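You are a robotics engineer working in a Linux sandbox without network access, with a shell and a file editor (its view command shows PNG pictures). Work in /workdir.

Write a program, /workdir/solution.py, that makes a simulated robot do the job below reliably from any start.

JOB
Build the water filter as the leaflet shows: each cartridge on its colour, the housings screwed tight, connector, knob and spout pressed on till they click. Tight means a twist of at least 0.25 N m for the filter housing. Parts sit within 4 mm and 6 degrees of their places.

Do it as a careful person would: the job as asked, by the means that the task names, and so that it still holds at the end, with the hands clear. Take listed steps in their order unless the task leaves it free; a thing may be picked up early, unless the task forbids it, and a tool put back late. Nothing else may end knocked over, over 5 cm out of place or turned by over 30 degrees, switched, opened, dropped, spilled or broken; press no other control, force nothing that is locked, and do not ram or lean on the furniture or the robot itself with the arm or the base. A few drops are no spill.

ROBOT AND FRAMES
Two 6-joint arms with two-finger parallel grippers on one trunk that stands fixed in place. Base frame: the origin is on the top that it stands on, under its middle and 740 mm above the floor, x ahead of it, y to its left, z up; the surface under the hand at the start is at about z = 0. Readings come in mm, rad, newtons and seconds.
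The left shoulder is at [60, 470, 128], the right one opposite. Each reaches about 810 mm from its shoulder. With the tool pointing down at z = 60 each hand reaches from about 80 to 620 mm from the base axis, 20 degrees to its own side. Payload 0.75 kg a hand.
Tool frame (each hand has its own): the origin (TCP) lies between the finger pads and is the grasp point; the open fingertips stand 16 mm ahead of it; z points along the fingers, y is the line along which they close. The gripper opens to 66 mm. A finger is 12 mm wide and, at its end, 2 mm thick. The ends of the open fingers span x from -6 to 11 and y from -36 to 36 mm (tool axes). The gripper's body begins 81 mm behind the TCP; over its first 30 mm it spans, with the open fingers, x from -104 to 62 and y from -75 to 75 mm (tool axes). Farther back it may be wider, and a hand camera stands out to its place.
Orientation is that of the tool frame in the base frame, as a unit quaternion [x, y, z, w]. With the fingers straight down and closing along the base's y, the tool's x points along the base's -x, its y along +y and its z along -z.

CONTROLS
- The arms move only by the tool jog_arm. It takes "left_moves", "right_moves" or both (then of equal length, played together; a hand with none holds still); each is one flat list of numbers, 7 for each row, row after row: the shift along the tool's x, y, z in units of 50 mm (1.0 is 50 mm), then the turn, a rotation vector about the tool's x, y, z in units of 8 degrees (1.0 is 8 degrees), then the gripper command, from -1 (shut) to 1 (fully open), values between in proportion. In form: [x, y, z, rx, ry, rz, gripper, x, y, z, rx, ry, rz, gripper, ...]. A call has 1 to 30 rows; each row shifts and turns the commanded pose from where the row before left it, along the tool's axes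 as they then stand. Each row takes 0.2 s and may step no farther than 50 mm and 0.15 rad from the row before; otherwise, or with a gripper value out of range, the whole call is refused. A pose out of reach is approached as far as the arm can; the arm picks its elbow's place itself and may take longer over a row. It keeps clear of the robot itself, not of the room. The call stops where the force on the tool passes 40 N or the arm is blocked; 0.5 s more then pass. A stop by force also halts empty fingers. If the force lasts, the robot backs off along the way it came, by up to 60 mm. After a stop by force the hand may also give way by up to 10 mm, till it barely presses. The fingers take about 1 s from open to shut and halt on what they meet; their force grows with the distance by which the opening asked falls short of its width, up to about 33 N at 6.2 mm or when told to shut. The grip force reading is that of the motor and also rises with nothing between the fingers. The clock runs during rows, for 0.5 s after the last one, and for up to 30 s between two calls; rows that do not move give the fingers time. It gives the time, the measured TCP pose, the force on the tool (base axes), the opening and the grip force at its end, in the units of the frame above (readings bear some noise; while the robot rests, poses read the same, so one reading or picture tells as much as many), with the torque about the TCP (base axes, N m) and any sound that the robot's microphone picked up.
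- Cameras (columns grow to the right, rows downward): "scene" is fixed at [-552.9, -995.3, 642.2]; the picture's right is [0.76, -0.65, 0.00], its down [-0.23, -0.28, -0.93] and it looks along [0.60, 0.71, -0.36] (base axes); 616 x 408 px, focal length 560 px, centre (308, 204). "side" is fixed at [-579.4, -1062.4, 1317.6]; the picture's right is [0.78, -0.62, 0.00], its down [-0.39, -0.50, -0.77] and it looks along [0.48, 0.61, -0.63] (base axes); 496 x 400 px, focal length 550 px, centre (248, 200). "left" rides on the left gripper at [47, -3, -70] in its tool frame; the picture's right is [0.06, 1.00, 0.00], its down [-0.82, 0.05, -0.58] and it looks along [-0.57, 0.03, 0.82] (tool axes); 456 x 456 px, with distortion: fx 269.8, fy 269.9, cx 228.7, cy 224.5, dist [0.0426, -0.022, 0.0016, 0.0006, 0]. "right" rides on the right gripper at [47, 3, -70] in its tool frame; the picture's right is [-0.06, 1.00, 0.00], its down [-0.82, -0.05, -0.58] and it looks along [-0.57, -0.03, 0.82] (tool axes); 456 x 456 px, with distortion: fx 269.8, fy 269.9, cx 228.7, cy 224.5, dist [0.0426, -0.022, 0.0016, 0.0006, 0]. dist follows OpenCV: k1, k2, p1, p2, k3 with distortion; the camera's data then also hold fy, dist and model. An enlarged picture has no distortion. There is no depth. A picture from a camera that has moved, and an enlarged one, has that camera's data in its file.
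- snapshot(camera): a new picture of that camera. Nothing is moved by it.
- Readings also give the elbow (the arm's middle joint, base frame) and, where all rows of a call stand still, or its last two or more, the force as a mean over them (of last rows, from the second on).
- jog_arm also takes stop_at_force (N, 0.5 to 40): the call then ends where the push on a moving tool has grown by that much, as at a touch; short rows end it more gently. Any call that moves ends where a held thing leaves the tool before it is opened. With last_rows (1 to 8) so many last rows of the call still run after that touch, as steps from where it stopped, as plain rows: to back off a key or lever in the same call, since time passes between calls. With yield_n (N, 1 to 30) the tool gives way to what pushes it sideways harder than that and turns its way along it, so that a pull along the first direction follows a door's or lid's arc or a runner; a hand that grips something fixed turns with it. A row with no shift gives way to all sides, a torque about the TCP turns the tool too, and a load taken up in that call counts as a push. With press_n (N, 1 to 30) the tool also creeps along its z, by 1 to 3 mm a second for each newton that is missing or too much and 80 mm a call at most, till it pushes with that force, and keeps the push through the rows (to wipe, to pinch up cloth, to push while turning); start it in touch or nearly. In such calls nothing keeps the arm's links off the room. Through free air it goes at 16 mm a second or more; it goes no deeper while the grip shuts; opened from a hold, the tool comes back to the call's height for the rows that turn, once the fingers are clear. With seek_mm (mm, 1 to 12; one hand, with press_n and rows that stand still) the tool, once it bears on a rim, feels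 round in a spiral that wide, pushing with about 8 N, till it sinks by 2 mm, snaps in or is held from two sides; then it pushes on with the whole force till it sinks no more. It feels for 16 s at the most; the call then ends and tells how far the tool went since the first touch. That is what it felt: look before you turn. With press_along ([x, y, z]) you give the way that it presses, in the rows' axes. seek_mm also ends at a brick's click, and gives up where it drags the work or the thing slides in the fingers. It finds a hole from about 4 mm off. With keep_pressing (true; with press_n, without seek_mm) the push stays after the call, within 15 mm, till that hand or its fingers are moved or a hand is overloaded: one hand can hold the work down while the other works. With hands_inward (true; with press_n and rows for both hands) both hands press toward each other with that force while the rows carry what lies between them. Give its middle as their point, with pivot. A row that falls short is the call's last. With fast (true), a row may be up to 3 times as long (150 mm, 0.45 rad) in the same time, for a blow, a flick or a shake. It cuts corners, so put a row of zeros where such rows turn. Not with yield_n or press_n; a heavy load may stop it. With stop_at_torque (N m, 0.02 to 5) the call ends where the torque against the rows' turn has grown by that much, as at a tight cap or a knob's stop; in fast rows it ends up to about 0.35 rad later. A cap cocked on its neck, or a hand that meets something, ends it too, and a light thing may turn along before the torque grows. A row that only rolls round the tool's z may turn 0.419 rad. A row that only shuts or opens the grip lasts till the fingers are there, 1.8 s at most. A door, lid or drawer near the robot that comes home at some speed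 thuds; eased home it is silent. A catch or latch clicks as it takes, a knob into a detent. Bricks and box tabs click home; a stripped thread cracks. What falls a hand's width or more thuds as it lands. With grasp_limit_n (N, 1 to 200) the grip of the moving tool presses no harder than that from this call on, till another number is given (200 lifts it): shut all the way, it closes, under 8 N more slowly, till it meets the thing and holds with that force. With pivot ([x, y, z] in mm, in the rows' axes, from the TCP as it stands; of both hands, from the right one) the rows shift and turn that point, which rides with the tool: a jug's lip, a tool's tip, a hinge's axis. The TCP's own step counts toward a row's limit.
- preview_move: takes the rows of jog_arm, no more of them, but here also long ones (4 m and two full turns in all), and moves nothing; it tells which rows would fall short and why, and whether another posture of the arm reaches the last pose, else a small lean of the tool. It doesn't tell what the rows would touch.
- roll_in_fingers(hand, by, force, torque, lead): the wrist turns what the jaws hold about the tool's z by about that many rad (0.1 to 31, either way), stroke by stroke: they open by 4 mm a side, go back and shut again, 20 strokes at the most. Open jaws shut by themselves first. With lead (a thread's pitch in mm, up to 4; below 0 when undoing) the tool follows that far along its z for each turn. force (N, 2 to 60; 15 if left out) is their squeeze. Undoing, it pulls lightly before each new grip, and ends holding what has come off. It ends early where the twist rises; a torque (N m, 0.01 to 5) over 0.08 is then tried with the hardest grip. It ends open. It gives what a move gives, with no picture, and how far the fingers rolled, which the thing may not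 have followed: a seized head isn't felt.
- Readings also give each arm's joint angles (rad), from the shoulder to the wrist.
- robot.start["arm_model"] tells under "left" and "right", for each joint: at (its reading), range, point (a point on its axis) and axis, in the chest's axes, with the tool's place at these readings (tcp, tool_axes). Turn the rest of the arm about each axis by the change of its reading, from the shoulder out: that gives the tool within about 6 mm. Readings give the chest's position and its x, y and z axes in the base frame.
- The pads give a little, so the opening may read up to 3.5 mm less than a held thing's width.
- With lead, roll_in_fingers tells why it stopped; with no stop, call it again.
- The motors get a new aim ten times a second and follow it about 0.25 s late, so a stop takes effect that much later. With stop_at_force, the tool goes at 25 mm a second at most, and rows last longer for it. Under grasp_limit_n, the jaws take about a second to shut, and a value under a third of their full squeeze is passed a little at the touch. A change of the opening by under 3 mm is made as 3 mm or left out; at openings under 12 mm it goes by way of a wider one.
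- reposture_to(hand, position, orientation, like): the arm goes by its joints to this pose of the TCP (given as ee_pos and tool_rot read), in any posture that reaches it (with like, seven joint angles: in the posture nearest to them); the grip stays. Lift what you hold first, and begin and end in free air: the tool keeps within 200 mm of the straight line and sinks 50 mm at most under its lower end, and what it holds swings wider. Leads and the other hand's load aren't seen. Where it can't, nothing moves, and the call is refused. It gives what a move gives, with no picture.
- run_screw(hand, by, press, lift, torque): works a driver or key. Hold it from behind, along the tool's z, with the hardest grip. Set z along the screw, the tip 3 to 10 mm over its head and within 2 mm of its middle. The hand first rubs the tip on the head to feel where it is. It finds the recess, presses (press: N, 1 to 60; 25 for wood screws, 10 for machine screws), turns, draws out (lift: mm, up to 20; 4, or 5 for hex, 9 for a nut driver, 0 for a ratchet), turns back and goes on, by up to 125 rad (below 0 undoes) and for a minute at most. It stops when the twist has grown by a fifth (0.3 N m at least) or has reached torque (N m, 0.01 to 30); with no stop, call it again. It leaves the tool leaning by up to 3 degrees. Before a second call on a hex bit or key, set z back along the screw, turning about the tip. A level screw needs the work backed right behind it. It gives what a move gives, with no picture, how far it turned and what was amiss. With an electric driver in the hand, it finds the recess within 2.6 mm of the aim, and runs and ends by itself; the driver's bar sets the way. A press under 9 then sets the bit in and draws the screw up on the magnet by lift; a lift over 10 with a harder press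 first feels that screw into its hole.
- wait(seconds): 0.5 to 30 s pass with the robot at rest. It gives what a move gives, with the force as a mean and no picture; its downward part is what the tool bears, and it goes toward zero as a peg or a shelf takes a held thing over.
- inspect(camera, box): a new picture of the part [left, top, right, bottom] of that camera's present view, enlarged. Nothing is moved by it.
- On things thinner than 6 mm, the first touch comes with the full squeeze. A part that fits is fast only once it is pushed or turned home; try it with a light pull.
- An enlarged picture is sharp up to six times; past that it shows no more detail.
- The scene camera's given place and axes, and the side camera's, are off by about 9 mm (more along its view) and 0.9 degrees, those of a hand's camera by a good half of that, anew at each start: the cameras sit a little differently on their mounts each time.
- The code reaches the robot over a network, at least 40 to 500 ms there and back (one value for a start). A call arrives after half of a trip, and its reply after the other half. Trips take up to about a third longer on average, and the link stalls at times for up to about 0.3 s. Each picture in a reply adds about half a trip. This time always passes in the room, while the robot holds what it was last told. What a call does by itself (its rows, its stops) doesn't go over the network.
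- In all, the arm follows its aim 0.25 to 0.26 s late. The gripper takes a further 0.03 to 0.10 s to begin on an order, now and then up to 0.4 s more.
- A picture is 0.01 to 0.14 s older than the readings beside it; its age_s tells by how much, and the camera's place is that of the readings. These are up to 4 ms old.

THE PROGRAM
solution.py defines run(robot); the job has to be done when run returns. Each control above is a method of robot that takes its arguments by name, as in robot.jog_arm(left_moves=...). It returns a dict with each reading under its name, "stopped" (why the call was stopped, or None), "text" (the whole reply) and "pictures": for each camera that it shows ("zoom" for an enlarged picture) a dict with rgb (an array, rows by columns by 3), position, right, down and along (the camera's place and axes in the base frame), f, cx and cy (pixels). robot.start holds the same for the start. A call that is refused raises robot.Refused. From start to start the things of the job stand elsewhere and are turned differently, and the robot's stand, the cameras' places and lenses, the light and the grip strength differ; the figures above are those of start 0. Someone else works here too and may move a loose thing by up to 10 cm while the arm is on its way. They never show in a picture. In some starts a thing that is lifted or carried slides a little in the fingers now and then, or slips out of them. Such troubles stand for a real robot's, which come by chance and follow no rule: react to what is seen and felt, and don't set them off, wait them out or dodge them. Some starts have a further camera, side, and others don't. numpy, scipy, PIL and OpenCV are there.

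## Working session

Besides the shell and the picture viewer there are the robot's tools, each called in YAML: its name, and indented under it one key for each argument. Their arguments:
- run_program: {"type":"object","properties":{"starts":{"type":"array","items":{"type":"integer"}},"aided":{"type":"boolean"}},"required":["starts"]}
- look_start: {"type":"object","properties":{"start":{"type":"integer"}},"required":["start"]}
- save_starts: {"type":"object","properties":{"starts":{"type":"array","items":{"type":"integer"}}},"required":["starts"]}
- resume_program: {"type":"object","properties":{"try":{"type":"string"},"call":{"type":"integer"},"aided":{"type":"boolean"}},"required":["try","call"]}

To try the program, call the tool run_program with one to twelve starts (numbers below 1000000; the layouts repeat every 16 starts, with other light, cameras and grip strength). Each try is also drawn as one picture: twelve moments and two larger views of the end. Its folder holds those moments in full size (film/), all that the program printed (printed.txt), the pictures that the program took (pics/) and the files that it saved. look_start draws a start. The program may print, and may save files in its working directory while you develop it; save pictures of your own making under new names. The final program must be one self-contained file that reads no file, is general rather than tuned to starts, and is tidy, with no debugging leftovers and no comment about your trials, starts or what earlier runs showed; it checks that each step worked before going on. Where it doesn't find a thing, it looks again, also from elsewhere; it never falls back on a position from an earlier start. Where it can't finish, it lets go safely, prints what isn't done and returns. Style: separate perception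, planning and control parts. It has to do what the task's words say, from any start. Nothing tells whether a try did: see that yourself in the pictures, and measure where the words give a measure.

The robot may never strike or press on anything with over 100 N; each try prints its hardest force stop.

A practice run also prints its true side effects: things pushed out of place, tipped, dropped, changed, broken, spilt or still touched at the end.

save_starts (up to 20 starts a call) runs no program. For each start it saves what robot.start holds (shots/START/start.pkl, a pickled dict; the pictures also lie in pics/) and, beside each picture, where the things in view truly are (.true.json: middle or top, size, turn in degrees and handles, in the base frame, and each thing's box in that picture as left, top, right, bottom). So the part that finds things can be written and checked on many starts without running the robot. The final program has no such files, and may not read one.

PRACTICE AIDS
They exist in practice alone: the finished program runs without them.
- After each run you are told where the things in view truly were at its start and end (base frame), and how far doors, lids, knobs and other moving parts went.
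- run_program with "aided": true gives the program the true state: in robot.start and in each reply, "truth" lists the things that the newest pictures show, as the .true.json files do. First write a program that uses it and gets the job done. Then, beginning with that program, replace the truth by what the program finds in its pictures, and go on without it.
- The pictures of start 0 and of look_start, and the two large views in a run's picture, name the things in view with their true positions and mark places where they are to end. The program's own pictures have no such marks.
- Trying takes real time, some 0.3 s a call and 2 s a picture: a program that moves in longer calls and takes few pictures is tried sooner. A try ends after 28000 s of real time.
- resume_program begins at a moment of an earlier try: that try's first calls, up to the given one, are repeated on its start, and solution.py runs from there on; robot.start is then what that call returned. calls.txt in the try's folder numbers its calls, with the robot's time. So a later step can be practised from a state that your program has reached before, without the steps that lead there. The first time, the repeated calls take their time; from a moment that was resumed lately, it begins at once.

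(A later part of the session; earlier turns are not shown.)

```bash
cd /workdir; ls -la . src dev; wc -l src/*.py; cat dev/build.sh; cat src/a_geometry.py src/b_robot_model.py
```

```text
.:
total 92
drwxr-xr-x  8 agent agent  4096 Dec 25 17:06 .
drwxr-xr-x 22 root  root   4096 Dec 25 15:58 ..
drwxr-xr-x  2 agent agent  4096 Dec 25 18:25 dev
drwxr-xr-x  2 agent agent  4096 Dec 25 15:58 pics
drwxr-xr-x 49 agent agent  4096 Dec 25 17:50 runs
drwxr-xr-x 18 agent agent  4096 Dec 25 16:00 shots
-rw-r--r--  1 agent agent 59865 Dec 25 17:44 solution.py
drwxr-xr-x  2 agent agent  4096 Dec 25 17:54 src
drwxr-xr-x  3 agent agent  4096 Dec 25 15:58 start0

dev:
total 264
drwxr-xr-x 2 agent agent 4096 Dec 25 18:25 .
drwxr-xr-x 8 agent agent 4096 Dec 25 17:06 ..
-rwxr-xr-x 1 agent agent  150 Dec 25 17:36 build.sh
-rw-r--r-- 1 agent agent 2622 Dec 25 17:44 c1.py
-rw-r--r-- 1 agent agent 1391 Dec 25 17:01 cal.pkl
-rw-r--r-- 1 agent agent  581 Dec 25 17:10 cal3.pkl
-rw-r--r-- 1 agent agent 2091 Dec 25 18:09 common.py
-rw-r--r-- 1 agent agent 1080 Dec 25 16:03 e1.py
-rw-r--r-- 1 agent agent  976 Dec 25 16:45 e10.py
-rw-r--r-- 1 agent agent 1322 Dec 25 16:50 e11.py
-rw-r--r-- 1 agent agent  840 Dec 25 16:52 e12.py
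-rw-r--r-- 1 agent agent 2480 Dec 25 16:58 e13.py
-rw-r--r-- 1 agent agent 1718 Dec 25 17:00 e13b.py
-rw-r--r-- 1 agent agent 1529 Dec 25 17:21 e14.py
-rw-r--r-- 1 agent agent 1299 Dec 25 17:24 e15.py
-rw-r--r-- 1 agent agent 1880 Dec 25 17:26 e16.py
-rw-r--r-- 1 agent agent  506 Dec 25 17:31 e17.py
-rw-r--r-- 1 agent agent  648 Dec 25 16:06 e2.py
-rw-r--r-- 1 agent agent 1096 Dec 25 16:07 e3.py
-rw-r--r-- 1 agent agent  876 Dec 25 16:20 e4.py
-rw-r--r-- 1 agent agent 1849 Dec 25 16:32 e5.py
-rw-r--r-- 1 agent agent 1218 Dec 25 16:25 e6.py
-rw-r--r-- 1 agent agent  764 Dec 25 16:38 e7.py
-rw-r--r-- 1 agent agent 1032 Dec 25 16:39 e8.py
-rw-r--r-- 1 agent agent  442 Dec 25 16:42 e9.py
-rw-r--r-- 1 agent agent  752 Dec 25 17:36 p_servo.py
-rw-r--r-- 1 agent agent  147 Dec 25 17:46 t1.py
-rw-r--r-- 1 agent agent  703 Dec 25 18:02 t10.py
-rw-r--r-- 1 agent agent 1155 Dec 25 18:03 t11.py
-rw-r--r-- 1 agent agent 1266 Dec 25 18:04 t12.py
-rw-r--r-- 1 agent agent  983 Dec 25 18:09 t13.py
-rw-r--r-- 1 agent agent  663 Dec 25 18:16 t14.py
-rw-r--r-- 1 agent agent  797 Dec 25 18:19 t15.py
-rw-r--r-- 1 agent agent 1133 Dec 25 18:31 t16.py
-rw-r--r-- 1 agent agent  571 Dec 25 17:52 t2.py
-rw-r--r-- 1 agent agent  676 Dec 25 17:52 t3.py
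-rw-r--r-- 1 agent agent  879 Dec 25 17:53 t4.py
-rw-r--r-- 1 agent agent  588 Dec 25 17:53 t5.py
-rw-r--r-- 1 agent agent  651 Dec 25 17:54 t6.py
-rw-r--r-- 1 agent agent 1932 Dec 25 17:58 t7.py
-rw-r--r-- 1 agent agent  917 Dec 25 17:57 t8.py
-rw-r--r-- 1 agent agent  902 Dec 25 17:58 t9.py
-rw-r--r-- 1 agent agent  787 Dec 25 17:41 t_base0.py
-rw-r--r-- 1 agent agent 1048 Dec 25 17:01 t_cal3.py
-rw-r--r-- 1 agent agent 1977 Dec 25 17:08 t_cal4.py
-rw-r--r-- 1 agent agent 1317 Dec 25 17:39 t_cover.py
-rw-r--r-- 1 agent agent  518 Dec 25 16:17 t_err.py
-rw-r--r-- 1 agent agent 2305 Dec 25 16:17 t_err2.py
-rw-r--r-- 1 agent agent 1235 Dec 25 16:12 t_geo0.py
-rw-r--r-- 1 agent agent 1792 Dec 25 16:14 t_geo1.py
-rw-r--r-- 1 agent agent 1480 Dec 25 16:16 t_geo2.py
-rw-r--r-- 1 agent agent 1932 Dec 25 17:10 t_geo3.py
-rw-r--r-- 1 agent agent 3270 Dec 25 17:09 t_geo4.py
-rw-r--r-- 1 agent agent 2160 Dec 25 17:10 t_geo5.py
-rw-r--r-- 1 agent agent 1030 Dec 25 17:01 t_hand.py
-rw-r--r-- 1 agent agent  718 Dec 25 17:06 t_kin.py
-rw-r--r-- 1 agent agent  682 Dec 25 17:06 t_kin2.py
-rw-r--r-- 1 agent agent 1157 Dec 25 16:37 t_lay.py
-rw-r--r-- 1 agent agent 1477 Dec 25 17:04 t_parts.py
-rw-r--r-- 1 agent agent 1319 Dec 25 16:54 t_stiff.py
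-rw-r--r-- 1 agent agent  704 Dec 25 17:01 x_cal.py
-rw-r--r-- 1 agent agent 9382 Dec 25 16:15 x_fit.py
-rw-r--r-- 1 agent agent 7016 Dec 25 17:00 x_lib.py

src:
total 96
drwxr-xr-x 2 agent agent  4096 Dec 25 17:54 .
drwxr-xr-x 8 agent agent  4096 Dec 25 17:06 ..
-rw-r--r-- 1 agent agent  6332 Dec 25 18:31 a_geometry.py
-rw-r--r-- 1 agent agent  6191 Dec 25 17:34 b_robot_model.py
-rw-r--r-- 1 agent agent  9101 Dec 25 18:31 c_part_models.py
-rw-r--r-- 1 agent agent 11415 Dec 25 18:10 d_fitting.py
-rw-r--r-- 1 agent agent  2180 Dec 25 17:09 e_calibration.py
-rw-r--r-- 1 agent agent  9095 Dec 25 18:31 f_finding.py
-rw-r--r-- 1 agent agent  5734 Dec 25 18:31 f_scene.py
-rw-r--r-- 1 agent agent 12656 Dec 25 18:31 g_planning.py
-rw-r--r-- 1 agent agent  5961 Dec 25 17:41 h_arm_control.py
  189 src/a_geometry.py
  123 src/b_robot_model.py
  184 src/c_part_models.py
  228 src/d_fitting.py
   45 src/e_calibration.py
  181 src/f_finding.py
  124 src/f_scene.py
  257 src/g_planning.py
  121 src/h_arm_control.py
 1452 total
#!/bin/bash
# build.sh [extra files]: solution.py from the sources, with optional practice code appended
cd /workdir; cat src/*.py "$@" > solution.py
"""Builds the water filter: rings, cartridges, housings, knob, connector and spout.

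Lengths are in mm, angles in rad, poses are 4 x 4 matrices in the base frame.
The file has five parts: geometry, models, perception, planning and control.
"""
import functools
import itertools
from dataclasses import dataclass, field, replace

import cv2
import numpy as np
from scipy.optimize import least_squares
from scipy.spatial.transform import Rotation

# ======================================================================
# Geometry
# ======================================================================

UP = np.array([0.0, 0.0, 1.0])
DEG = np.pi / 180


class Trouble(Exception):
    """A step did not work out; it may be tried anew."""


def unit(v):
    return v / np.maximum(np.linalg.norm(v, axis=-1, keepdims=True), 1e-12)


def turn(vector):
    return Rotation.from_rotvec(vector).as_matrix()


def turn_vector(matrix):
    return Rotation.from_matrix(matrix).as_rotvec()


def about(axis, angle):
    """Poses that turn by the angles about the x (0), y (1) or z (2) axis."""
    angle = np.asarray(angle, float)
    out = np.broadcast_to(np.eye(4), angle.shape + (4, 4)).copy()
    i, j = (axis + 1) % 3, (axis + 2) % 3
    out[..., i, i] = out[..., j, j] = np.cos(angle)
    out[..., j, i] = np.sin(angle)
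    out[..., i, j] = -np.sin(angle)
    return out


def pose(rotation, position):
    out = np.eye(4)
    out[:3, :3], out[:3, 3] = rotation, position
    return out


def shift(x=0.0, y=0.0, z=0.0):
    return pose(np.eye(3), (x, y, z))


def flat(x, y, yaw, z=0.0):
    return shift(x, y, z) @ about(2, yaw)


def inverse(poses):
    return np.linalg.inv(poses)


def carry(poses, points):
    """The points, given in the frames of the poses, in the outer frame."""
    moved = np.asarray(points, float) @ np.swapaxes(poses[..., :3, :3], -1, -2)
    return moved + (poses[..., None, :3, 3] if np.ndim(points) > 1 else poses[..., :3, 3])


def heading(frame):
    return np.arctan2(frame[1, 0], frame[0, 0])


def wrap(angle):
    return (angle + np.pi) % (2 * np.pi) - np.pi


def angle_between(a, b):
    return np.arccos(np.clip(np.sum(a * b, axis=-1), -1, 1))


def swing(a, b):
    """The smallest rotation that takes the direction a to the direction b."""
    return turn(unit(np.cross(a, b)) * angle_between(a, b))


def difference(a, b):
    """Shift and turn, in outer axes, that lead from pose b to pose a."""
    return np.r_[a[:3, 3] - b[:3, 3], turn_vector(a[:3, :3] @ b[:3, :3].T)]


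def nudged(frame, step):
    return pose(turn(step[3:]) @ frame[:3, :3], frame[:3, 3] + step[:3])


def circle(radius, z, count=12, start=0.0, end=2 * np.pi):
    a = start + (end - start) * (np.arange(count) + 0.5) / count
    return np.c_[radius * np.cos(a), radius * np.sin(a), np.full(count, z)]


def lattice(xs, ys, zs):
    return np.array(list(itertools.product(*map(np.atleast_1d, (xs, ys, zs)))), float)


@dataclass(frozen=True, eq=False)
class Solid:
    """A box, or a cylinder along z with an optional bore."""
    frame: np.ndarray
    half: np.ndarray
    colour: tuple
    radius: float = 1e4
    bore: float = 0.0
    rims: bool = True

    @property
    def is_round(self):
        return self.radius < 1e3


def tube(radius, low, high, colour, bore=0.0, at=(0, 0), rims=True):
    half = np.array([radius, radius, (high - low) / 2])
    return Solid(shift(*at, (low + high) / 2), half, colour, radius, bore, rims)


def block(low, high, colour):
    low, high = np.array(low, float), np.array(high, float)
    return Solid(shift(*(low + high) / 2), (high - low) / 2, colour)


def rod(radius, a, b, colour):
    a, b = np.array(a, float), np.array(b, float)
    half = np.array([radius, radius, np.linalg.norm(b - a) / 2])
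    return Solid(pose(swing(UP, unit(b - a)), (a + b) / 2), half, colour, radius, rims=False)


def placed(solids, frame):
    return [replace(s, frame=frame @ s.frame) for s in solids]


def cast(solids, rays):
    """Distance to, and number of, the first solid along rays from the origin (-1: none)."""
    frames = np.array([s.frame for s in solids])
    half = np.array([s.half for s in solids])[:, None]
    radii = np.array([[s.radius, s.bore] for s in solids])
    o = -np.einsum("mj,mjk->mk", frames[:, :3, 3], frames[:, :3, :3])[:, None]
    d = rays @ frames[:, :3, :3]
    d = np.where(np.abs(d) < 1e-9, 1e-9, d)
    middle, width = -o / d, half / np.abs(d)
    enter, leave = (middle - width).max(2), (middle + width).min(2)
    slope = d[..., 0] ** 2 + d[..., 1] ** 2
    nearest = -(o[..., 0] * d[..., 0] + o[..., 1] * d[..., 1]) / slope
    miss = (o[..., 0] ** 2 + o[..., 1] ** 2) / slope - nearest ** 2
    outer = np.sqrt(np.maximum(radii[:, :1] ** 2 / slope - miss, 0))
    inner = np.sqrt(np.maximum(radii[:, 1:] ** 2 / slope - miss, 0))
    enter, leave = np.maximum(enter, nearest - outer), np.minimum(leave, nearest + outer)
    enter = np.where((np.abs(enter - nearest) < inner) & (radii[:, 1:] > 0), nearest + inner, enter)
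    enter = np.where((enter < leave) & (enter > 0), enter, np.inf)
    first = enter.argmin(0)
    distance = enter[first, np.arange(len(rays))]
    return distance, np.where(np.isfinite(distance), first, -1)


def distance_to(solids, points, limit=60.0):
    """Signed distance from the points to the nearest solid, cut off at the limit."""
    flat_points = points.reshape(-1, 3)
    best = np.full(len(flat_points), limit)
    if not len(flat_points):
        return best.reshape(points.shape[:-1])
    low, high = flat_points.min(0), flat_points.max(0)
    for s in solids:
        centre = s.frame[:3, 3]
        reach = np.abs(s.frame[:3, :3]) @ s.half + limit
        if np.any(centre + reach < low) or np.any(centre - reach > high):
            continue
        local = (flat_points - centre) @ s.frame[:3, :3]
        over = np.abs(local) - s.half
        if s.is_round:
            radial = np.hypot(local[:, 0], local[:, 1])
            over[:, 0] = np.maximum(radial - s.radius, s.bore - radial if s.bore else -1e3)
            over[:, 1] = -1e3
        outside = np.maximum(over, 0)
        deepest = np.maximum(np.maximum(over[:, 0], over[:, 1]), over[:, 2])
        best = np.minimum(best, np.sqrt(np.einsum("ij,ij->i", outside, outside)) + np.minimum(deepest, 0))
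    return best.reshape(points.shape[:-1])


# ======================================================================
# Models: the arms
# ======================================================================

UPPER_ARM, ELBOW_BEND = np.hypot(300, 59.55), np.arctan2(59.55, 300)
FOREARM, HAND_LENGTH = 300.0, 199.7
# The ranges that are used keep the elbow and the wrist from getting straight.
JOINT_LOW = np.array([-2.1, -1.815, 0.38, -3.05, 0.1, -3.05])
JOINT_HIGH = np.array([2.1, 1.222, 3.0, 3.05, 2.199, 3.05])
SHOULDERS = {"left": np.array([60.0, 470.0, 128.0]), "right": np.array([60.0, -470.0, 128.0])}
JOINT_SIGNS = {"left": np.array([-1, 1, 1, -1, 1, -1.0]), "right": np.ones(6)}
FULL_OPENING = 66.0
FINGERTIP = 17.0


class Linkage:
    """Kinematics of one arm, and how its true pose departs from the one that the motors read.

    `errors` holds six joint offsets, six joint compliances under the arm's own weight, the
    shift and turn of the hand camera on its mount, and those of the whole arm on the table.
    """
    EXPECTED = np.r_[np.zeros(6), np.array([0, 0, -0.05, 0.35, 0.4, 0]) * DEG, np.zeros(12)]
    SPREAD = np.r_[np.array([3, 0.7, 0.7, 4, 2, 3, 0.01, 0.04, 0.1, 0.2, 0.2, 0.01]) * DEG,
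                   [5.0] * 3, [0.5 * DEG] * 3, 2.5, 2.5, 1.5, 0.25 * DEG, 0.25 * DEG, 0.01 * DEG]

    def __init__(self, side, mount):
        self.shoulder = SHOULDERS[side]
        self.mount = mount
        self.errors = self.EXPECTED.copy()
        self.calibrated = False

    def links(self, q):
        """Frames at the shoulder, elbow, wrist (before and after its pitch) and tool."""
        base = shift(*self.shoulder) @ about(2, q[..., 0])
        elbow = base @ about(1, q[..., 1] + ELBOW_BEND) @ shift(z=UPPER_ARM) @ about(1, q[..., 2] - ELBOW_BEND)
        forearm = elbow @ shift(z=FOREARM) @ about(2, q[..., 3])
        wrist = forearm @ about(1, q[..., 4])
        return base, elbow, forearm, wrist, wrist @ about(2, q[..., 5]) @ shift(z=HAND_LENGTH)

    def forward(self, q):
        return self.links(q)[-1]

    def reach(self, wrists):
        """The first three joint angles that put the wrist at these places; NaN where none do."""
        w = wrists - self.shoulder
        c = ((w ** 2).sum(-1) - UPPER_ARM ** 2 - FOREARM ** 2) / (2 * UPPER_ARM * FOREARM)
        bend = np.arccos(np.where(np.abs(c) > 1, np.nan, c))
        lean = np.arctan2(np.hypot(w[..., 0], w[..., 1]), w[..., 2])
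        lean = lean - np.arctan2(FOREARM * np.sin(bend), UPPER_ARM + FOREARM * np.cos(bend))
        return np.stack([np.arctan2(w[..., 1], w[..., 0]), lean - ELBOW_BEND, bend + ELBOW_BEND], -1)

    def solve(self, tools):
        q = self.reach(tools[..., :3, 3] - tools[..., :3, 2] * HAND_LENGTH)
        r = about(1, -q[..., 1] - q[..., 2]) @ about(2, -q[..., 0]) @ tools
        wrist = [np.arctan2(r[..., 1, 2], r[..., 0, 2]), np.arccos(np.clip(r[..., 2, 2], -1, 1)),
                 np.arctan2(r[..., 2, 1], -r[..., 2, 0])]
        return np.concatenate([q, np.stack(wrist, -1)], -1)

    def weight_torques(self, q):
        base, elbow, forearm, wrist, tool = self.links(q)
        s, e, w = base[..., :3, 3], elbow[..., :3, 3], wrist[..., :3, 3]
        masses = [(1, (s + e) / 2), (2, (e + w) / 2), (5, carry(tool, [-5, 0, -110]))]
        joints = [(s, base[..., :3, 2]), (s, base[..., :3, 1]), (e, elbow[..., :3, 1]),
                  (w, forearm[..., :3, 2]), (w, wrist[..., :3, 1]), (w, wrist[..., :3, 2])]
        weight = -0.00785 * UP
        return np.stack([sum((np.cross(c - point, weight) * axis).sum(-1) for last, c in masses if last >= j)
                         for j, (point, axis) in enumerate(joints)], -1)

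    def true_joints(self, read):
        return read + self.errors[:6] + self.errors[6:12] * self.weight_torques(read)

    def read_joints(self, true):
        return true - (self.true_joints(true - self.errors[:6]) - (true - self.errors[:6]))

    def footing(self):
        return nudged(shift(*self.shoulder), self.errors[18:]) @ shift(*-self.shoulder)

    def true_tool(self, read):
        """Where the tool truly is when the motors read these joint angles."""
        return self.footing() @ self.forward(self.true_joints(read))

    def readings_for(self, tools):
        """The joint angles to be read when the tool truly has these poses."""
        return self.read_joints(self.solve(inverse(self.footing()) @ tools))

    def camera_mount(self):
        return nudged(self.mount, self.errors[12:18])


def joint_margin(q):
    """How far the joints are from their limits (negative: beyond them or out of reach)."""
    return np.nan_to_num(np.minimum(q - JOINT_LOW, JOINT_HIGH - q).min(-1), nan=-1.0)


# Cross-sections of a finger: z, its span in x, and its inner and outer face beyond half the opening.
FINGER_SECTIONS = np.array([[FINGERTIP, -1, 10, 0, 2], [0, -6, 14, 0, 9.5], [-20, -14, 19, 1.5, 18],
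                            [-40, -24, 28, 3, 26], [-56, -24, 28, 4, 26]])


def finger_corners(opening, side, sections=FINGER_SECTIONS):
    return np.vstack([lattice([x0, x1], side * (opening / 2 + np.array([y0, y1])), z) for z, x0, x1, y0, y1 in sections])


def finger_points(opening):
    """Points on the surface of both fingers."""
    sections = np.array([[np.interp(-z, -FINGER_SECTIONS[:, 0], column) for column in FINGER_SECTIONS.T]
                         for z in (FINGERTIP, 9, 0, -12, -26, -40, -56)])
    corners = [finger_corners(opening, side, sections) for side in (1, -1)]
    backs = [lattice((x0 + x1) / 2, np.array([1, -1]) * (opening / 2 + y1), z) for z, x0, x1, _, y1 in sections[3:]]
    return np.vstack(corners + backs)


# The hand behind its fingers, as balls (x, y, z, radius): rail, camera, motor, bracket and wrist.
HAND_BALLS = np.array([[x, y, -81, 14] for x in (-9, 9) for y in np.linspace(-65, 65, 7)]
                      + [[51, 0, -79, 15], [30, 0, -82, 8], [-10, 0, -112, 33], [-52, 0, -120, 20]]
                      + [[x, y, z, 20] for x, z in ((-97, -108), (-76, -118)) for y in (-8, 8)]
                      + [[-5, 6, -150, 42], [0, 0, -195, 38]], float)


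def hand_balls(opening):
    fingers = finger_points(opening)
    return np.vstack([np.c_[fingers, np.zeros(len(fingers))], HAND_BALLS])
```

```bash
cd /workdir; cat src/c_part_models.py src/d_fitting.py
```

```text
# ======================================================================
# Models: the things on the table
# ======================================================================

WHITE, TABLE, BLACK, GLASS = (190, 190, 190), (105, 105, 105), (28, 28, 28), (112, 122, 132)
GREEN, YELLOW, BLUE = (45, 125, 55), (175, 130, 15), (25, 65, 150)
RED, WOOD, PAPER, CHROME = (165, 55, 35), (145, 108, 60), (165, 160, 140), (np.nan,) * 3


@dataclass(frozen=True, eq=False)
class Rest:
    """A way to lie on the table, and the height at which the thing then is widest."""
    pose: np.ndarray
    level: float
    has_heading: bool = True
    is_on_table: bool = True


@dataclass(frozen=True, eq=False)
class Grip:
    """A pose of the tool in a part's frame, and how much it is to be avoided."""
    tool: np.ndarray
    width: float
    cost: float


@dataclass(frozen=True, eq=False)
class Kind:
    """A kind of thing. Parts have their axis along z, and the end that goes in first at the origin."""
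    name: str
    shape: list
    hull: list
    rests: list
    grips: list = ()
    is_round: bool = True

    @property
    def middle(self):
        return np.mean([s.frame[:3, 3] for s in self.hull], 0)

    @property
    def size(self):
        return 2 * max(np.linalg.norm(s.frame[:3, 3] - self.middle) + np.hypot(s.half[:2].max(), s.half[2])
                       for s in self.hull)


def standing(level, z=0.0, has_heading=False):
    return Rest(shift(z=z), level, has_heading, z == 0)


def lying(radius, length):
    return Rest(shift(z=radius) @ about(1, np.pi / 2) @ shift(z=-length / 2), radius)


def upside_down(length, level):
    return Rest(shift(z=length) @ about(1, np.pi), level, False)


def grips(point, pad, width, costs, flip_cost=0.0, azimuth=0.0):
    """Grips that put the point between the pads, `pad` mm ahead of the TCP.

    `costs` lists the slopes (deg) at which the fingers point down the part's axis. The camera is
    on the lower side of the hand, or on the upper side in the flipped grips.
    """
    return [Grip(about(2, azimuth * DEG) @ shift(*point) @ about(1, (90 + slope) * DEG) @ about(2, flip)
                 @ shift(-3, 0, -pad), width, cost + extra)
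            for slope, cost in costs.items() for flip, extra in ((0, 0), (np.pi, flip_cost))
            if extra is not None and not (flip and slope == 90)]


SLAB_TOP, COLLAR_TOP = 34.2, 50.2
COLLARS = {YELLOW: (-105, 0), BLACK: (-20, 0), BLUE: (65, 0)}
INLET, OUTLET, VALVE = (-167, 0), (166.4, 19.8), (134.7, -23.9)


def base_shape():
    solids = [block([-188.5, -48.5, 2], [188.5, 48.5, 32.2], WHITE), block([-186, -46, 2], [186, 46, SLAB_TOP], WHITE)]
    for z in (7.2, SLAB_TOP - 5.7):
        corners = lattice([-184.3, 184.3], [-44.3, 44.3], z)[[0, 1, 3, 2]]
        solids += [rod(5.7, corners[k], corners[k - 1], WHITE) for k in range(4)]
    for colour, at in COLLARS.items():
        shaded = tuple(np.array(colour) * 0.3 + 40)
        solids += [tube(23, SLAB_TOP, COLLAR_TOP, WHITE, 19.6, at), tube(6, SLAB_TOP, 55.7, colour, 0, at),
                   tube(19.7, SLAB_TOP, COLLAR_TOP - 0.02, shaded, 19.59, at, rims=False),
                   tube(19.6, SLAB_TOP, SLAB_TOP + 0.5, shaded, 0, at, rims=False),
                   block([at[0] - 33, -50.3, 8], [at[0] + 33, -48, 26.5], colour)]
    return solids + [tube(11, SLAB_TOP, 49, GREEN, 0, INLET), tube(5.3, SLAB_TOP, 49.01, BLACK, 0, INLET),
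                     tube(10, SLAB_TOP, 52.9, CHROME, 0, OUTLET), tube(5.8, SLAB_TOP, 52.91, CHROME, 0, OUTLET),
                     tube(9.8, SLAB_TOP, 39.8, BLACK, 0, VALVE), tube(4.1, 39.8, 52.3, CHROME, 0, VALVE)]


def spout_shape():
    bend = [(34 * (1 - np.cos(a)), 0, 120 + 34 * np.sin(a)) for a in np.linspace(0, 163 * DEG, 9)]
    line = [(0, 0, 43)] + bend
    return [tube(5, 0, 17, CHROME), tube(9, 17, 43, CHROME)] + [rod(5, a, b, CHROME) for a, b in zip(line, line[1:])]


def cartridge(name, colour):
    shape = [tube(18, 0, 6.5, WHITE), tube(17.8, 6.5, 89.8, colour), tube(18, 89.8, 95.3, WHITE, 6.9),
             tube(6.9, 89.8, 90.3, BLACK, rims=False)]
    costs = {90: 0, 75: 0.2, 60: 0.5, 45: 0.9, 30: 1.5}
    return Kind(name, shape, [tube(18, 0, 95.3, colour)], [standing(94), lying(18, 95.3)],
                grips((0, 0, 76), 8, 36, costs, 1.5))


BASE = Kind("filter base", base_shape(),
            [block([-190, -50, 0], [190, 50, SLAB_TOP], WHITE)]
            + [tube(r, SLAB_TOP, z, WHITE, 0, at) for r, z, at in [(11, 50, INLET), (10, 53, OUTLET), (10, 52, VALVE)]
               + [(23, COLLAR_TOP, at) for at in COLLARS.values()] + [(6, 56, at) for at in COLLARS.values()]],
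            [standing(40, has_heading=True)], is_round=False)

RING_SHAPE = [tube(29.5, 0.2, 4.6, RED, 24.2)]
RING = Kind("sealing ring", RING_SHAPE, RING_SHAPE, [standing(4), standing(18, z=14)],
            [grip for wall in (26.85, -26.85) for pad, extra in ((12, 0), (15.6, 2)) for grip in
             grips((0, wall, 2.5), pad, 5.3, {90: extra, 75: extra + 0.5, 60: extra + 1.2, 45: extra + 2.5}, 1.5)])

CARTRIDGES = {YELLOW: cartridge("sediment cartridge", YELLOW), BLACK: cartridge("carbon cartridge", BLACK),
              BLUE: cartridge("mineral cartridge", BLUE)}

HOUSING_SHAPE = [tube(28.7, 0, 12.2, WHITE, 27), tube(27, 12.2, 82.2, GLASS, rims=False), tube(28.1, 82.2, 101.4, WHITE)]
HOUSING = Kind("filter housing", HOUSING_SHAPE, [tube(28.5, 0, 101.4, WHITE)],
               [lying(28.3, 101.4), standing(100), upside_down(101.4, 100)],
               grips((0, 0, 76), 3, 56, {60: 0.8, 50: 0.2, 40: 0, 30: 0.2, 20: 0.6, 10: 1.2, 0: 1.6, -45: 1}, 0.3)
               + grips((0, 0, 90), 3, 56, {90: 0, 75: 0.3}))

KNOB = Kind("flow knob", [tube(14.3, 0, 18.7, BLACK)], [tube(14.3, 0, 21, BLACK)], [standing(12), lying(14.3, 21)],
            grips((0, 0, 12), 8, 28, {90: 0, 75: 0.4, 60: 1, 45: 2}, 1.0))

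CONNECTOR_SHAPE = [tube(5, 0, 13.7, WHITE), tube(9.3, 13.7, 31.7, GREEN), tube(4.7, 31.7, 49.7, WHITE)]
CONNECTOR = Kind("hose connector", CONNECTOR_SHAPE, CONNECTOR_SHAPE, [lying(9.4, 49.7)],
                 grips((0, 0, 23), 11, 19, {90: 0, 75: 0.1, 60: 0.6, 50: 0.2, 40: 0, 30: 0.2, 20: 0.8, 0: 0})
                 + [Grip(shift(z=24.8) @ about(1, np.pi / 2) @ about(2, side * np.pi / 2) @ shift(-4, 0, -11), 49.7, 1.5)
                    for side in (1, -1)])

SPOUT = Kind("filter spout", spout_shape(), spout_shape(),
             [Rest(shift(-20, side * -80, 9) @ about(0, side * -91.8 * DEG), 7) for side in (1, -1)],
             grips((0, 0, 126), 3, 10, {90: 0, 75: 0.3, 105: 0.4, 60: 0.8}, None)
             + [grip for azimuth in (90, -90, 60, -60, 120, -120, 30, -30) for grip in
                grips((0, 0, 72), 11, 10, {45: 1.5, 30: 1.5, 15: 2}, 0.0, azimuth)], is_round=False)

BOARD_SHAPE = [block([-35, -125, 0], [35, 125, 5], WOOD)] + [block([x - 2, -125, 5], [x + 2, 125, 14], WOOD)
                                                             for x in (-12, 12)]
BOARD = Kind("ribbed board", BOARD_SHAPE, BOARD_SHAPE, [standing(8, has_heading=True)], is_round=False)

HOLDER_HULL = [block([-35, -75, 0], [35, 75, 25], WOOD)]
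HOLDER = Kind("spout holder", HOLDER_HULL + [tube(5.5, 24, 25.01, BLACK, at=(0, -40))], HOLDER_HULL,
              [standing(24, has_heading=True)], is_round=False)
SPOUT_IN_HOLDER = shift(0, 45, 4)

LEAFLET_SHAPE = placed([block([-210, 0, 0], [210, 2, 297], PAPER)], about(0, -28 * DEG))
LEAFLET = Kind("leaflet", LEAFLET_SHAPE, LEAFLET_SHAPE + [block([-210, 0.54 * z, 0], [210, 192, z], PAPER)
                                                          for z in (65, 130, 195, 262)], [], is_round=False)
# What a leaning leaflet covers of the table, as seen from the front.
LEAFLET_FOOT = Kind("foot of a leaflet", [block([-210, 0, 0], [210, 90, 1], PAPER)],
                    [block([-210, 0, 0], [210, 25, 1], PAPER)], [standing(0, has_heading=True)], is_round=False)


@dataclass(frozen=True, eq=False)
class Step:
    """Where a part goes on the base: its height when home, when it is let go and when it is just free."""
    kind: Kind
    at: tuple
    home: float
    let_go: float
    mouth: float
    yaw: float = 0.0

    def pose(self, height):
        return flat(*self.at, self.yaw, height)


# The leaflet's order. The middle collar comes first, while there is most room beside it.
COLOURS = (BLACK, YELLOW, BLUE)
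STEPS = ([Step(RING, COLLARS[colour], SLAB_TOP, 54.2, 56.0) for colour in COLOURS]
         + [Step(CARTRIDGES[colour], COLLARS[colour], SLAB_TOP, SLAB_TOP, 55.7) for colour in COLOURS]
         + [Step(HOUSING, COLLARS[colour], 39.0, 48.0, 129.5) for colour in COLOURS]
         + [Step(KNOB, VALVE, 40.0, 40.0, 52.3), Step(CONNECTOR, INLET, 36.0, 36.0, 50.0),
            Step(SPOUT, OUTLET, 36.0, 36.0, 53.0, -90 * DEG)])

# The pole between the arms, and what the arms stand on.
FURNITURE = [tube(48, 0, 60, BLACK), tube(40, 60, 135, BLACK), rod(24, (0, 0, 100), (-160, 0, 570), BLACK)] + [
    tube(radius, low, high, BLACK, at=shoulder[:2])
    for shoulder in SHOULDERS.values() for radius, low, high in ((110, 0, 25), (80, 25, 90), (55, 90, 170))]

# ======================================================================
# Perception: fitting shapes to the edges in pictures
# ======================================================================


def picture_pose(picture):
    u, _, vt = np.linalg.svd(np.c_[picture["right"], picture["down"], picture["along"]])
    return pose(u @ vt, picture["position"])


class View:
    """A picture of a hand camera, with the readings at which it was taken."""

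    def __init__(self, picture, linkage, joints, opening):
        self.linkage, self.joints, self.opening = linkage, joints, opening
        self.focal = np.array([picture["f"], picture.get("fy", picture["f"])])
        self.centre = np.array([picture["cx"], picture["cy"]]) - 0.5
        self.lens = np.array(picture.get("dist", np.zeros(5)))
        self.rgb = np.asarray(picture["rgb"], np.uint8)
        self.size = np.array(self.rgb.shape[1::-1])
        self.image = cv2.GaussianBlur(self.rgb.astype(np.float32), (0, 0), 0.7)
        self.locate()

    def locate(self):
        """Place the camera, and mask the fingers, by the arm's present calibration."""
        self.tool = self.linkage.true_tool(self.joints)
        self.pose = self.tool @ self.linkage.camera_mount()
        self.from_world = inverse(self.pose)
        fingers = np.zeros(self.rgb.shape[:2], np.uint8)
        for side, k in itertools.product((1, -1), range(len(FINGER_SECTIONS) - 1)):
            corners = carry(self.tool, finger_corners(self.opening, side, FINGER_SECTIONS[k:k + 2]))
            cv2.fillConvexPoly(fingers, cv2.convexHull(self.project(corners).round().astype(np.int32)), 1)
        rim = self.focal[0] * (0.012 if self.linkage.calibrated else 0.09)
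        self.clear = cv2.distanceTransform(1 - fingers, cv2.DIST_L2, 3) > rim

    def pixels(self, points):
        """Pixels of points given in the camera's frame."""
        x = points[..., :2] / np.maximum(points[..., 2:], 1.0)
        k1, k2, p1, p2, _ = self.lens
        near = np.clip(x, -1, 1)
        r2, xy = (near ** 2).sum(-1, keepdims=True), near[..., :1] * near[..., 1:]
        x = x * (1 + k1 * r2 + k2 * r2 ** 2) + 2 * xy * [p1, p2] + (r2 + 2 * near ** 2) * [p2, p1]
        return np.clip(x * self.focal + self.centre, -2e4, 2e4)

    def project(self, points):
        return self.pixels(carry(self.from_world, points))

    def shows(self, pixels, border=2):
        inside = ((pixels >= border) & (pixels <= self.size - 1 - border)).all(-1)
        at = np.clip(pixels.round().astype(int), 0, self.size - 1)
        return inside & self.clear[at[..., 1], at[..., 0]]

    def sample(self, pixels, image=None):
        image = self.image if image is None else image
        at = pixels.astype(np.float32)
        return cv2.remap(image, at[..., 0], at[..., 1], cv2.INTER_LINEAR, borderMode=cv2.BORDER_REPLICATE)


def outline(solid, step):
    """Points and tangents along the edges of a solid that is given in the camera's frame."""
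    eye, half = -solid.frame[:3, 3] @ solid.frame[:3, :3], solid.half
    points, tangents = [np.zeros((0, 3))], [np.zeros((0, 3))]

    def add_line(a, b):
        n = max(1, int(np.linalg.norm(b - a) / step))
        points.append(a + (b - a) * (np.arange(n)[:, None] + 0.5) / n)
        tangents.append(np.tile(unit(b - a), (n, 1)))

    if not solid.is_round:
        for axis, i, j in itertools.product(range(3), (1, -1), (1, -1)):
            add_line(half * np.roll([-1, i, j], axis), half * np.roll([1, i, j], axis))
    else:
        for radius, z in itertools.product((solid.radius, solid.bore), (-half[2], half[2])):
            if radius and solid.rims:
                points.append(circle(radius, z, max(8, int(2 * np.pi * radius / step))))
                tangents.append(points[-1][:, [1, 0, 2]] * [-1, 1, 0] / radius)
        away = np.hypot(eye[0], eye[1])
        for side in (1, -1) if away > solid.radius else ():
            a = np.arctan2(eye[1], eye[0]) + side * np.arccos(solid.radius / away)
            foot = solid.radius * np.array([np.cos(a), np.sin(a), 0])
            add_line(foot - half[2] * UP, foot + half[2] * UP)
    return carry(solid.frame, np.vstack(points)), np.vstack(tangents) @ solid.frame[:3, :3].T


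@dataclass
class Edges:
    """Edge points that a view should show, with the change of colour along their outward normals."""
    points: np.ndarray
    pixels: np.ndarray
    normals: np.ndarray
    contrast: np.ndarray
    shiny: np.ndarray


def in_front_of(others, rays):
    """Those of the solids (camera frame) that any of the rays may meet."""
    if not others:
        return []
    centres = np.array([s.frame[:3, 3] for s in others])
    sizes = np.array([np.linalg.norm(s.half) for s in others])
    along = np.maximum(centres @ rays.T, 0).max(1)
    return [s for s, met in zip(others, (centres ** 2).sum(1) - along ** 2 < (sizes + 3) ** 2) if met]


def telling_colour(a, b):
    """The mix of channels that tells the colours a from b, even with one of them in shadow."""
    brighter = np.log(np.linalg.norm(a, axis=1, keepdims=True) / np.linalg.norm(b, axis=1, keepdims=True))
    return unit(a) - unit(b) + unit(unit(a) + unit(b)) * (brighter - np.clip(brighter, -0.3, 0.3))


def expected_edges(view, solids, others, most=260):
    """The visible edges of the solids (base frame) among the others; None if there are too few."""
    solids, others = placed(solids, view.from_world), placed(others, view.from_world)
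    span = 2 * max(np.linalg.norm(s.half) for s in solids)
    spacing = [max(min(5 * np.linalg.norm(s.frame[:3, 3]) / view.focal[0], span / 16), span / 120) for s in solids]
    outlines = [outline(s, step) for s, step in zip(solids, spacing)]
    points, tangents = map(np.vstack, zip(*outlines))
    owner = np.repeat(np.arange(len(solids)), [len(p) for p, _ in outlines])
    keep = np.flatnonzero((points[:, 2] > 20) & view.shows(view.pixels(points), 3))
    if len(keep) < 12:
        return None
    keep = keep[::1 + len(keep) // (4 * most)]
    points, tangents, owner = points[keep], tangents[keep], owner[keep]
    depth = np.linalg.norm(points, axis=1)
    across = unit(np.cross(points, tangents)) * depth[:, None] / 1500
    scene = solids + in_front_of(others, unit(points))
    hit, which = cast(scene, unit(np.vstack([points + across, points - across])))
    hit, which = hit.reshape(2, -1), which.reshape(2, -1)
    colours = np.array([s.colour for s in scene] + [TABLE], float)
    contrast = telling_colour(*colours[which])
    alike = np.linalg.norm(contrast, axis=1) < 0.08
    stands_out = np.abs(np.minimum(hit[0], 1e4) - np.minimum(hit[1], 1e4)) > 8
    own = which == owner
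    keep = np.where(own, np.abs(hit - depth) < 5, hit > depth - 0.6).all(0)
    keep &= (own[0] != own[1]) & (stands_out | ~alike)
    if keep.sum() < 10:
        return None
    contrast[alike] = np.nan
    outward = np.where(own[0], -1, 1)[:, None]
    points, tangents, across, contrast = (a[keep] for a in (points, tangents, outward * across, outward * contrast))
    pixels = view.pixels(points)
    normals = unit(view.pixels(points + 0.1 * tangents) - pixels)[:, ::-1] * [-1, 1]
    normals *= np.sign(((view.pixels(points + across) - pixels) * normals).sum(1))[:, None]
    return Edges(points, pixels, normals, unit(contrast), np.isnan(colours[owner[keep], :1]))


def match_edges(view, edges, reach):
    """For each expected edge point: how many pixels off the picture has it, and how clearly."""
    offsets = np.linspace(-1, 1, 33) * (reach + 1)
    lines = edges.pixels[:, None] + offsets[:, None] * edges.normals[:, None]
    ahead, behind = (view.sample(lines + side * edges.normals[:, None]) for side in (1, -1))
    change = ahead - behind
    unsigned = np.isnan(edges.contrast[:, :1])
    strength = np.where(unsigned, np.linalg.norm(change, axis=2),
                        np.einsum("nkc,nc->nk", change, np.nan_to_num(edges.contrast)))
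    peak = view.shows(lines)
    peak[:, 1:-1] &= (strength[:, 1:-1] >= strength[:, :-2]) & (strength[:, 1:-1] > strength[:, 2:])
    clarity = peak * np.clip((strength / ((ahead + behind).mean(2) / 2 + 30) - 0.04) / 0.14, 0, 1)
    # Highlights on chrome are stronger than its outline, so there the outermost clear edge counts.
    farther_out = np.maximum.accumulate(clarity[:, :1:-1], 1)[:, ::-1]
    merit = np.where(edges.shiny, clarity[:, 1:-1] * (1 - 0.8 * farther_out),
                     np.sqrt(np.maximum(peak * strength, 0))[:, 1:-1]) * np.exp(-0.5 * (offsets[1:-1] / reach) ** 2)
    i, j = np.arange(len(merit)), merit.argmax(1) + 1
    a, b, c = strength[i, j - 1], strength[i, j], strength[i, j + 1]
    fraction = 0.5 * np.clip((a - c) / np.minimum(a - 2 * b + c, -1e-6), -1, 1)
    return offsets[j] + fraction * (offsets[1] - offsets[0]), clarity[i, j]


def edge_slopes(view, edges, centre):
    """Pixels that the edges move for a shift of the shape and a turn about the centre (base axes)."""
    moved = view.pixels(edges.points[:, None] + 0.01 * view.from_world[:3, :3].T) - edges.pixels[:, None]
    slopes = np.einsum("nkc,nc->nk", moved, edges.normals) / 0.01
    return np.c_[slopes, np.cross(carry(view.pose, edges.points) - centre, slopes)]


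@dataclass
class Fit:
    pose: np.ndarray
    score: float = 0.0
    count: int = 0
    information: np.ndarray = field(default_factory=lambda: np.zeros((6, 6)))
    likeness: float = 0.0

    @property
    def merit(self):
        return self.score * max(self.likeness, 0.0)


def slack(shift_mm, turn_deg, axes=np.eye(3), pivot=(0, 0, 0)):
    """Information matrix of a guess that may be off by so much along and about the axes.

    The turns are about the pivot, which is given from the guess's origin.
    """
    spread = np.r_[np.broadcast_to(shift_mm, 3), np.broadcast_to(turn_deg, 3) * DEG]
    at_pivot = np.eye(6)
    at_pivot[:3, 3:] = np.cross(np.eye(3), pivot).T
    local = np.kron(np.eye(2), axes.T) @ at_pivot / spread[:, None]
    return local.T @ local


def fit_shape(views, solids, guess, prior, others=(), reaches=(7, 4, 2, 1.5)):
    """Move the shape from the guess till its edges lie on those of the views.

    The reaches, in pixels of an unenlarged picture, say how far to search in each round.
    """
    result = Fit(guess)
    for reach in reaches:
        found = []
        for view in views:
            edges = expected_edges(view, placed(solids, result.pose), others)
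            if edges is not None:
                scale = max(1.0, view.focal[0] / 350)
                off, clarity = match_edges(view, edges, reach * scale)
                found.append(np.c_[edge_slopes(view, edges, result.pose[:3, 3]) / scale, off / scale, clarity])
        if not found:
            return Fit(guess)
        found = np.vstack(found)
        slopes, off, clarity = found[:, :6], found[:, 6], found[:, 7]
        pull, step = prior @ difference(guess, result.pose), np.zeros(6)
        for width in reach / np.array([1, 1.5, 2, 3]):
            weights = clarity / (1 + ((off - slopes @ step) / width) ** 2) ** 2
            weights *= min(1.0, 150 * len(views) / len(off)) / max(1.0, width) ** 2
            information = (slopes.T * weights) @ slopes
            step = np.linalg.solve(information + prior, (slopes.T * weights) @ off + pull)
        score = np.mean(clarity * (np.abs(off - slopes @ step) < 1))
        result = Fit(nudged(result.pose, step), score, len(off), information)
    return result
```

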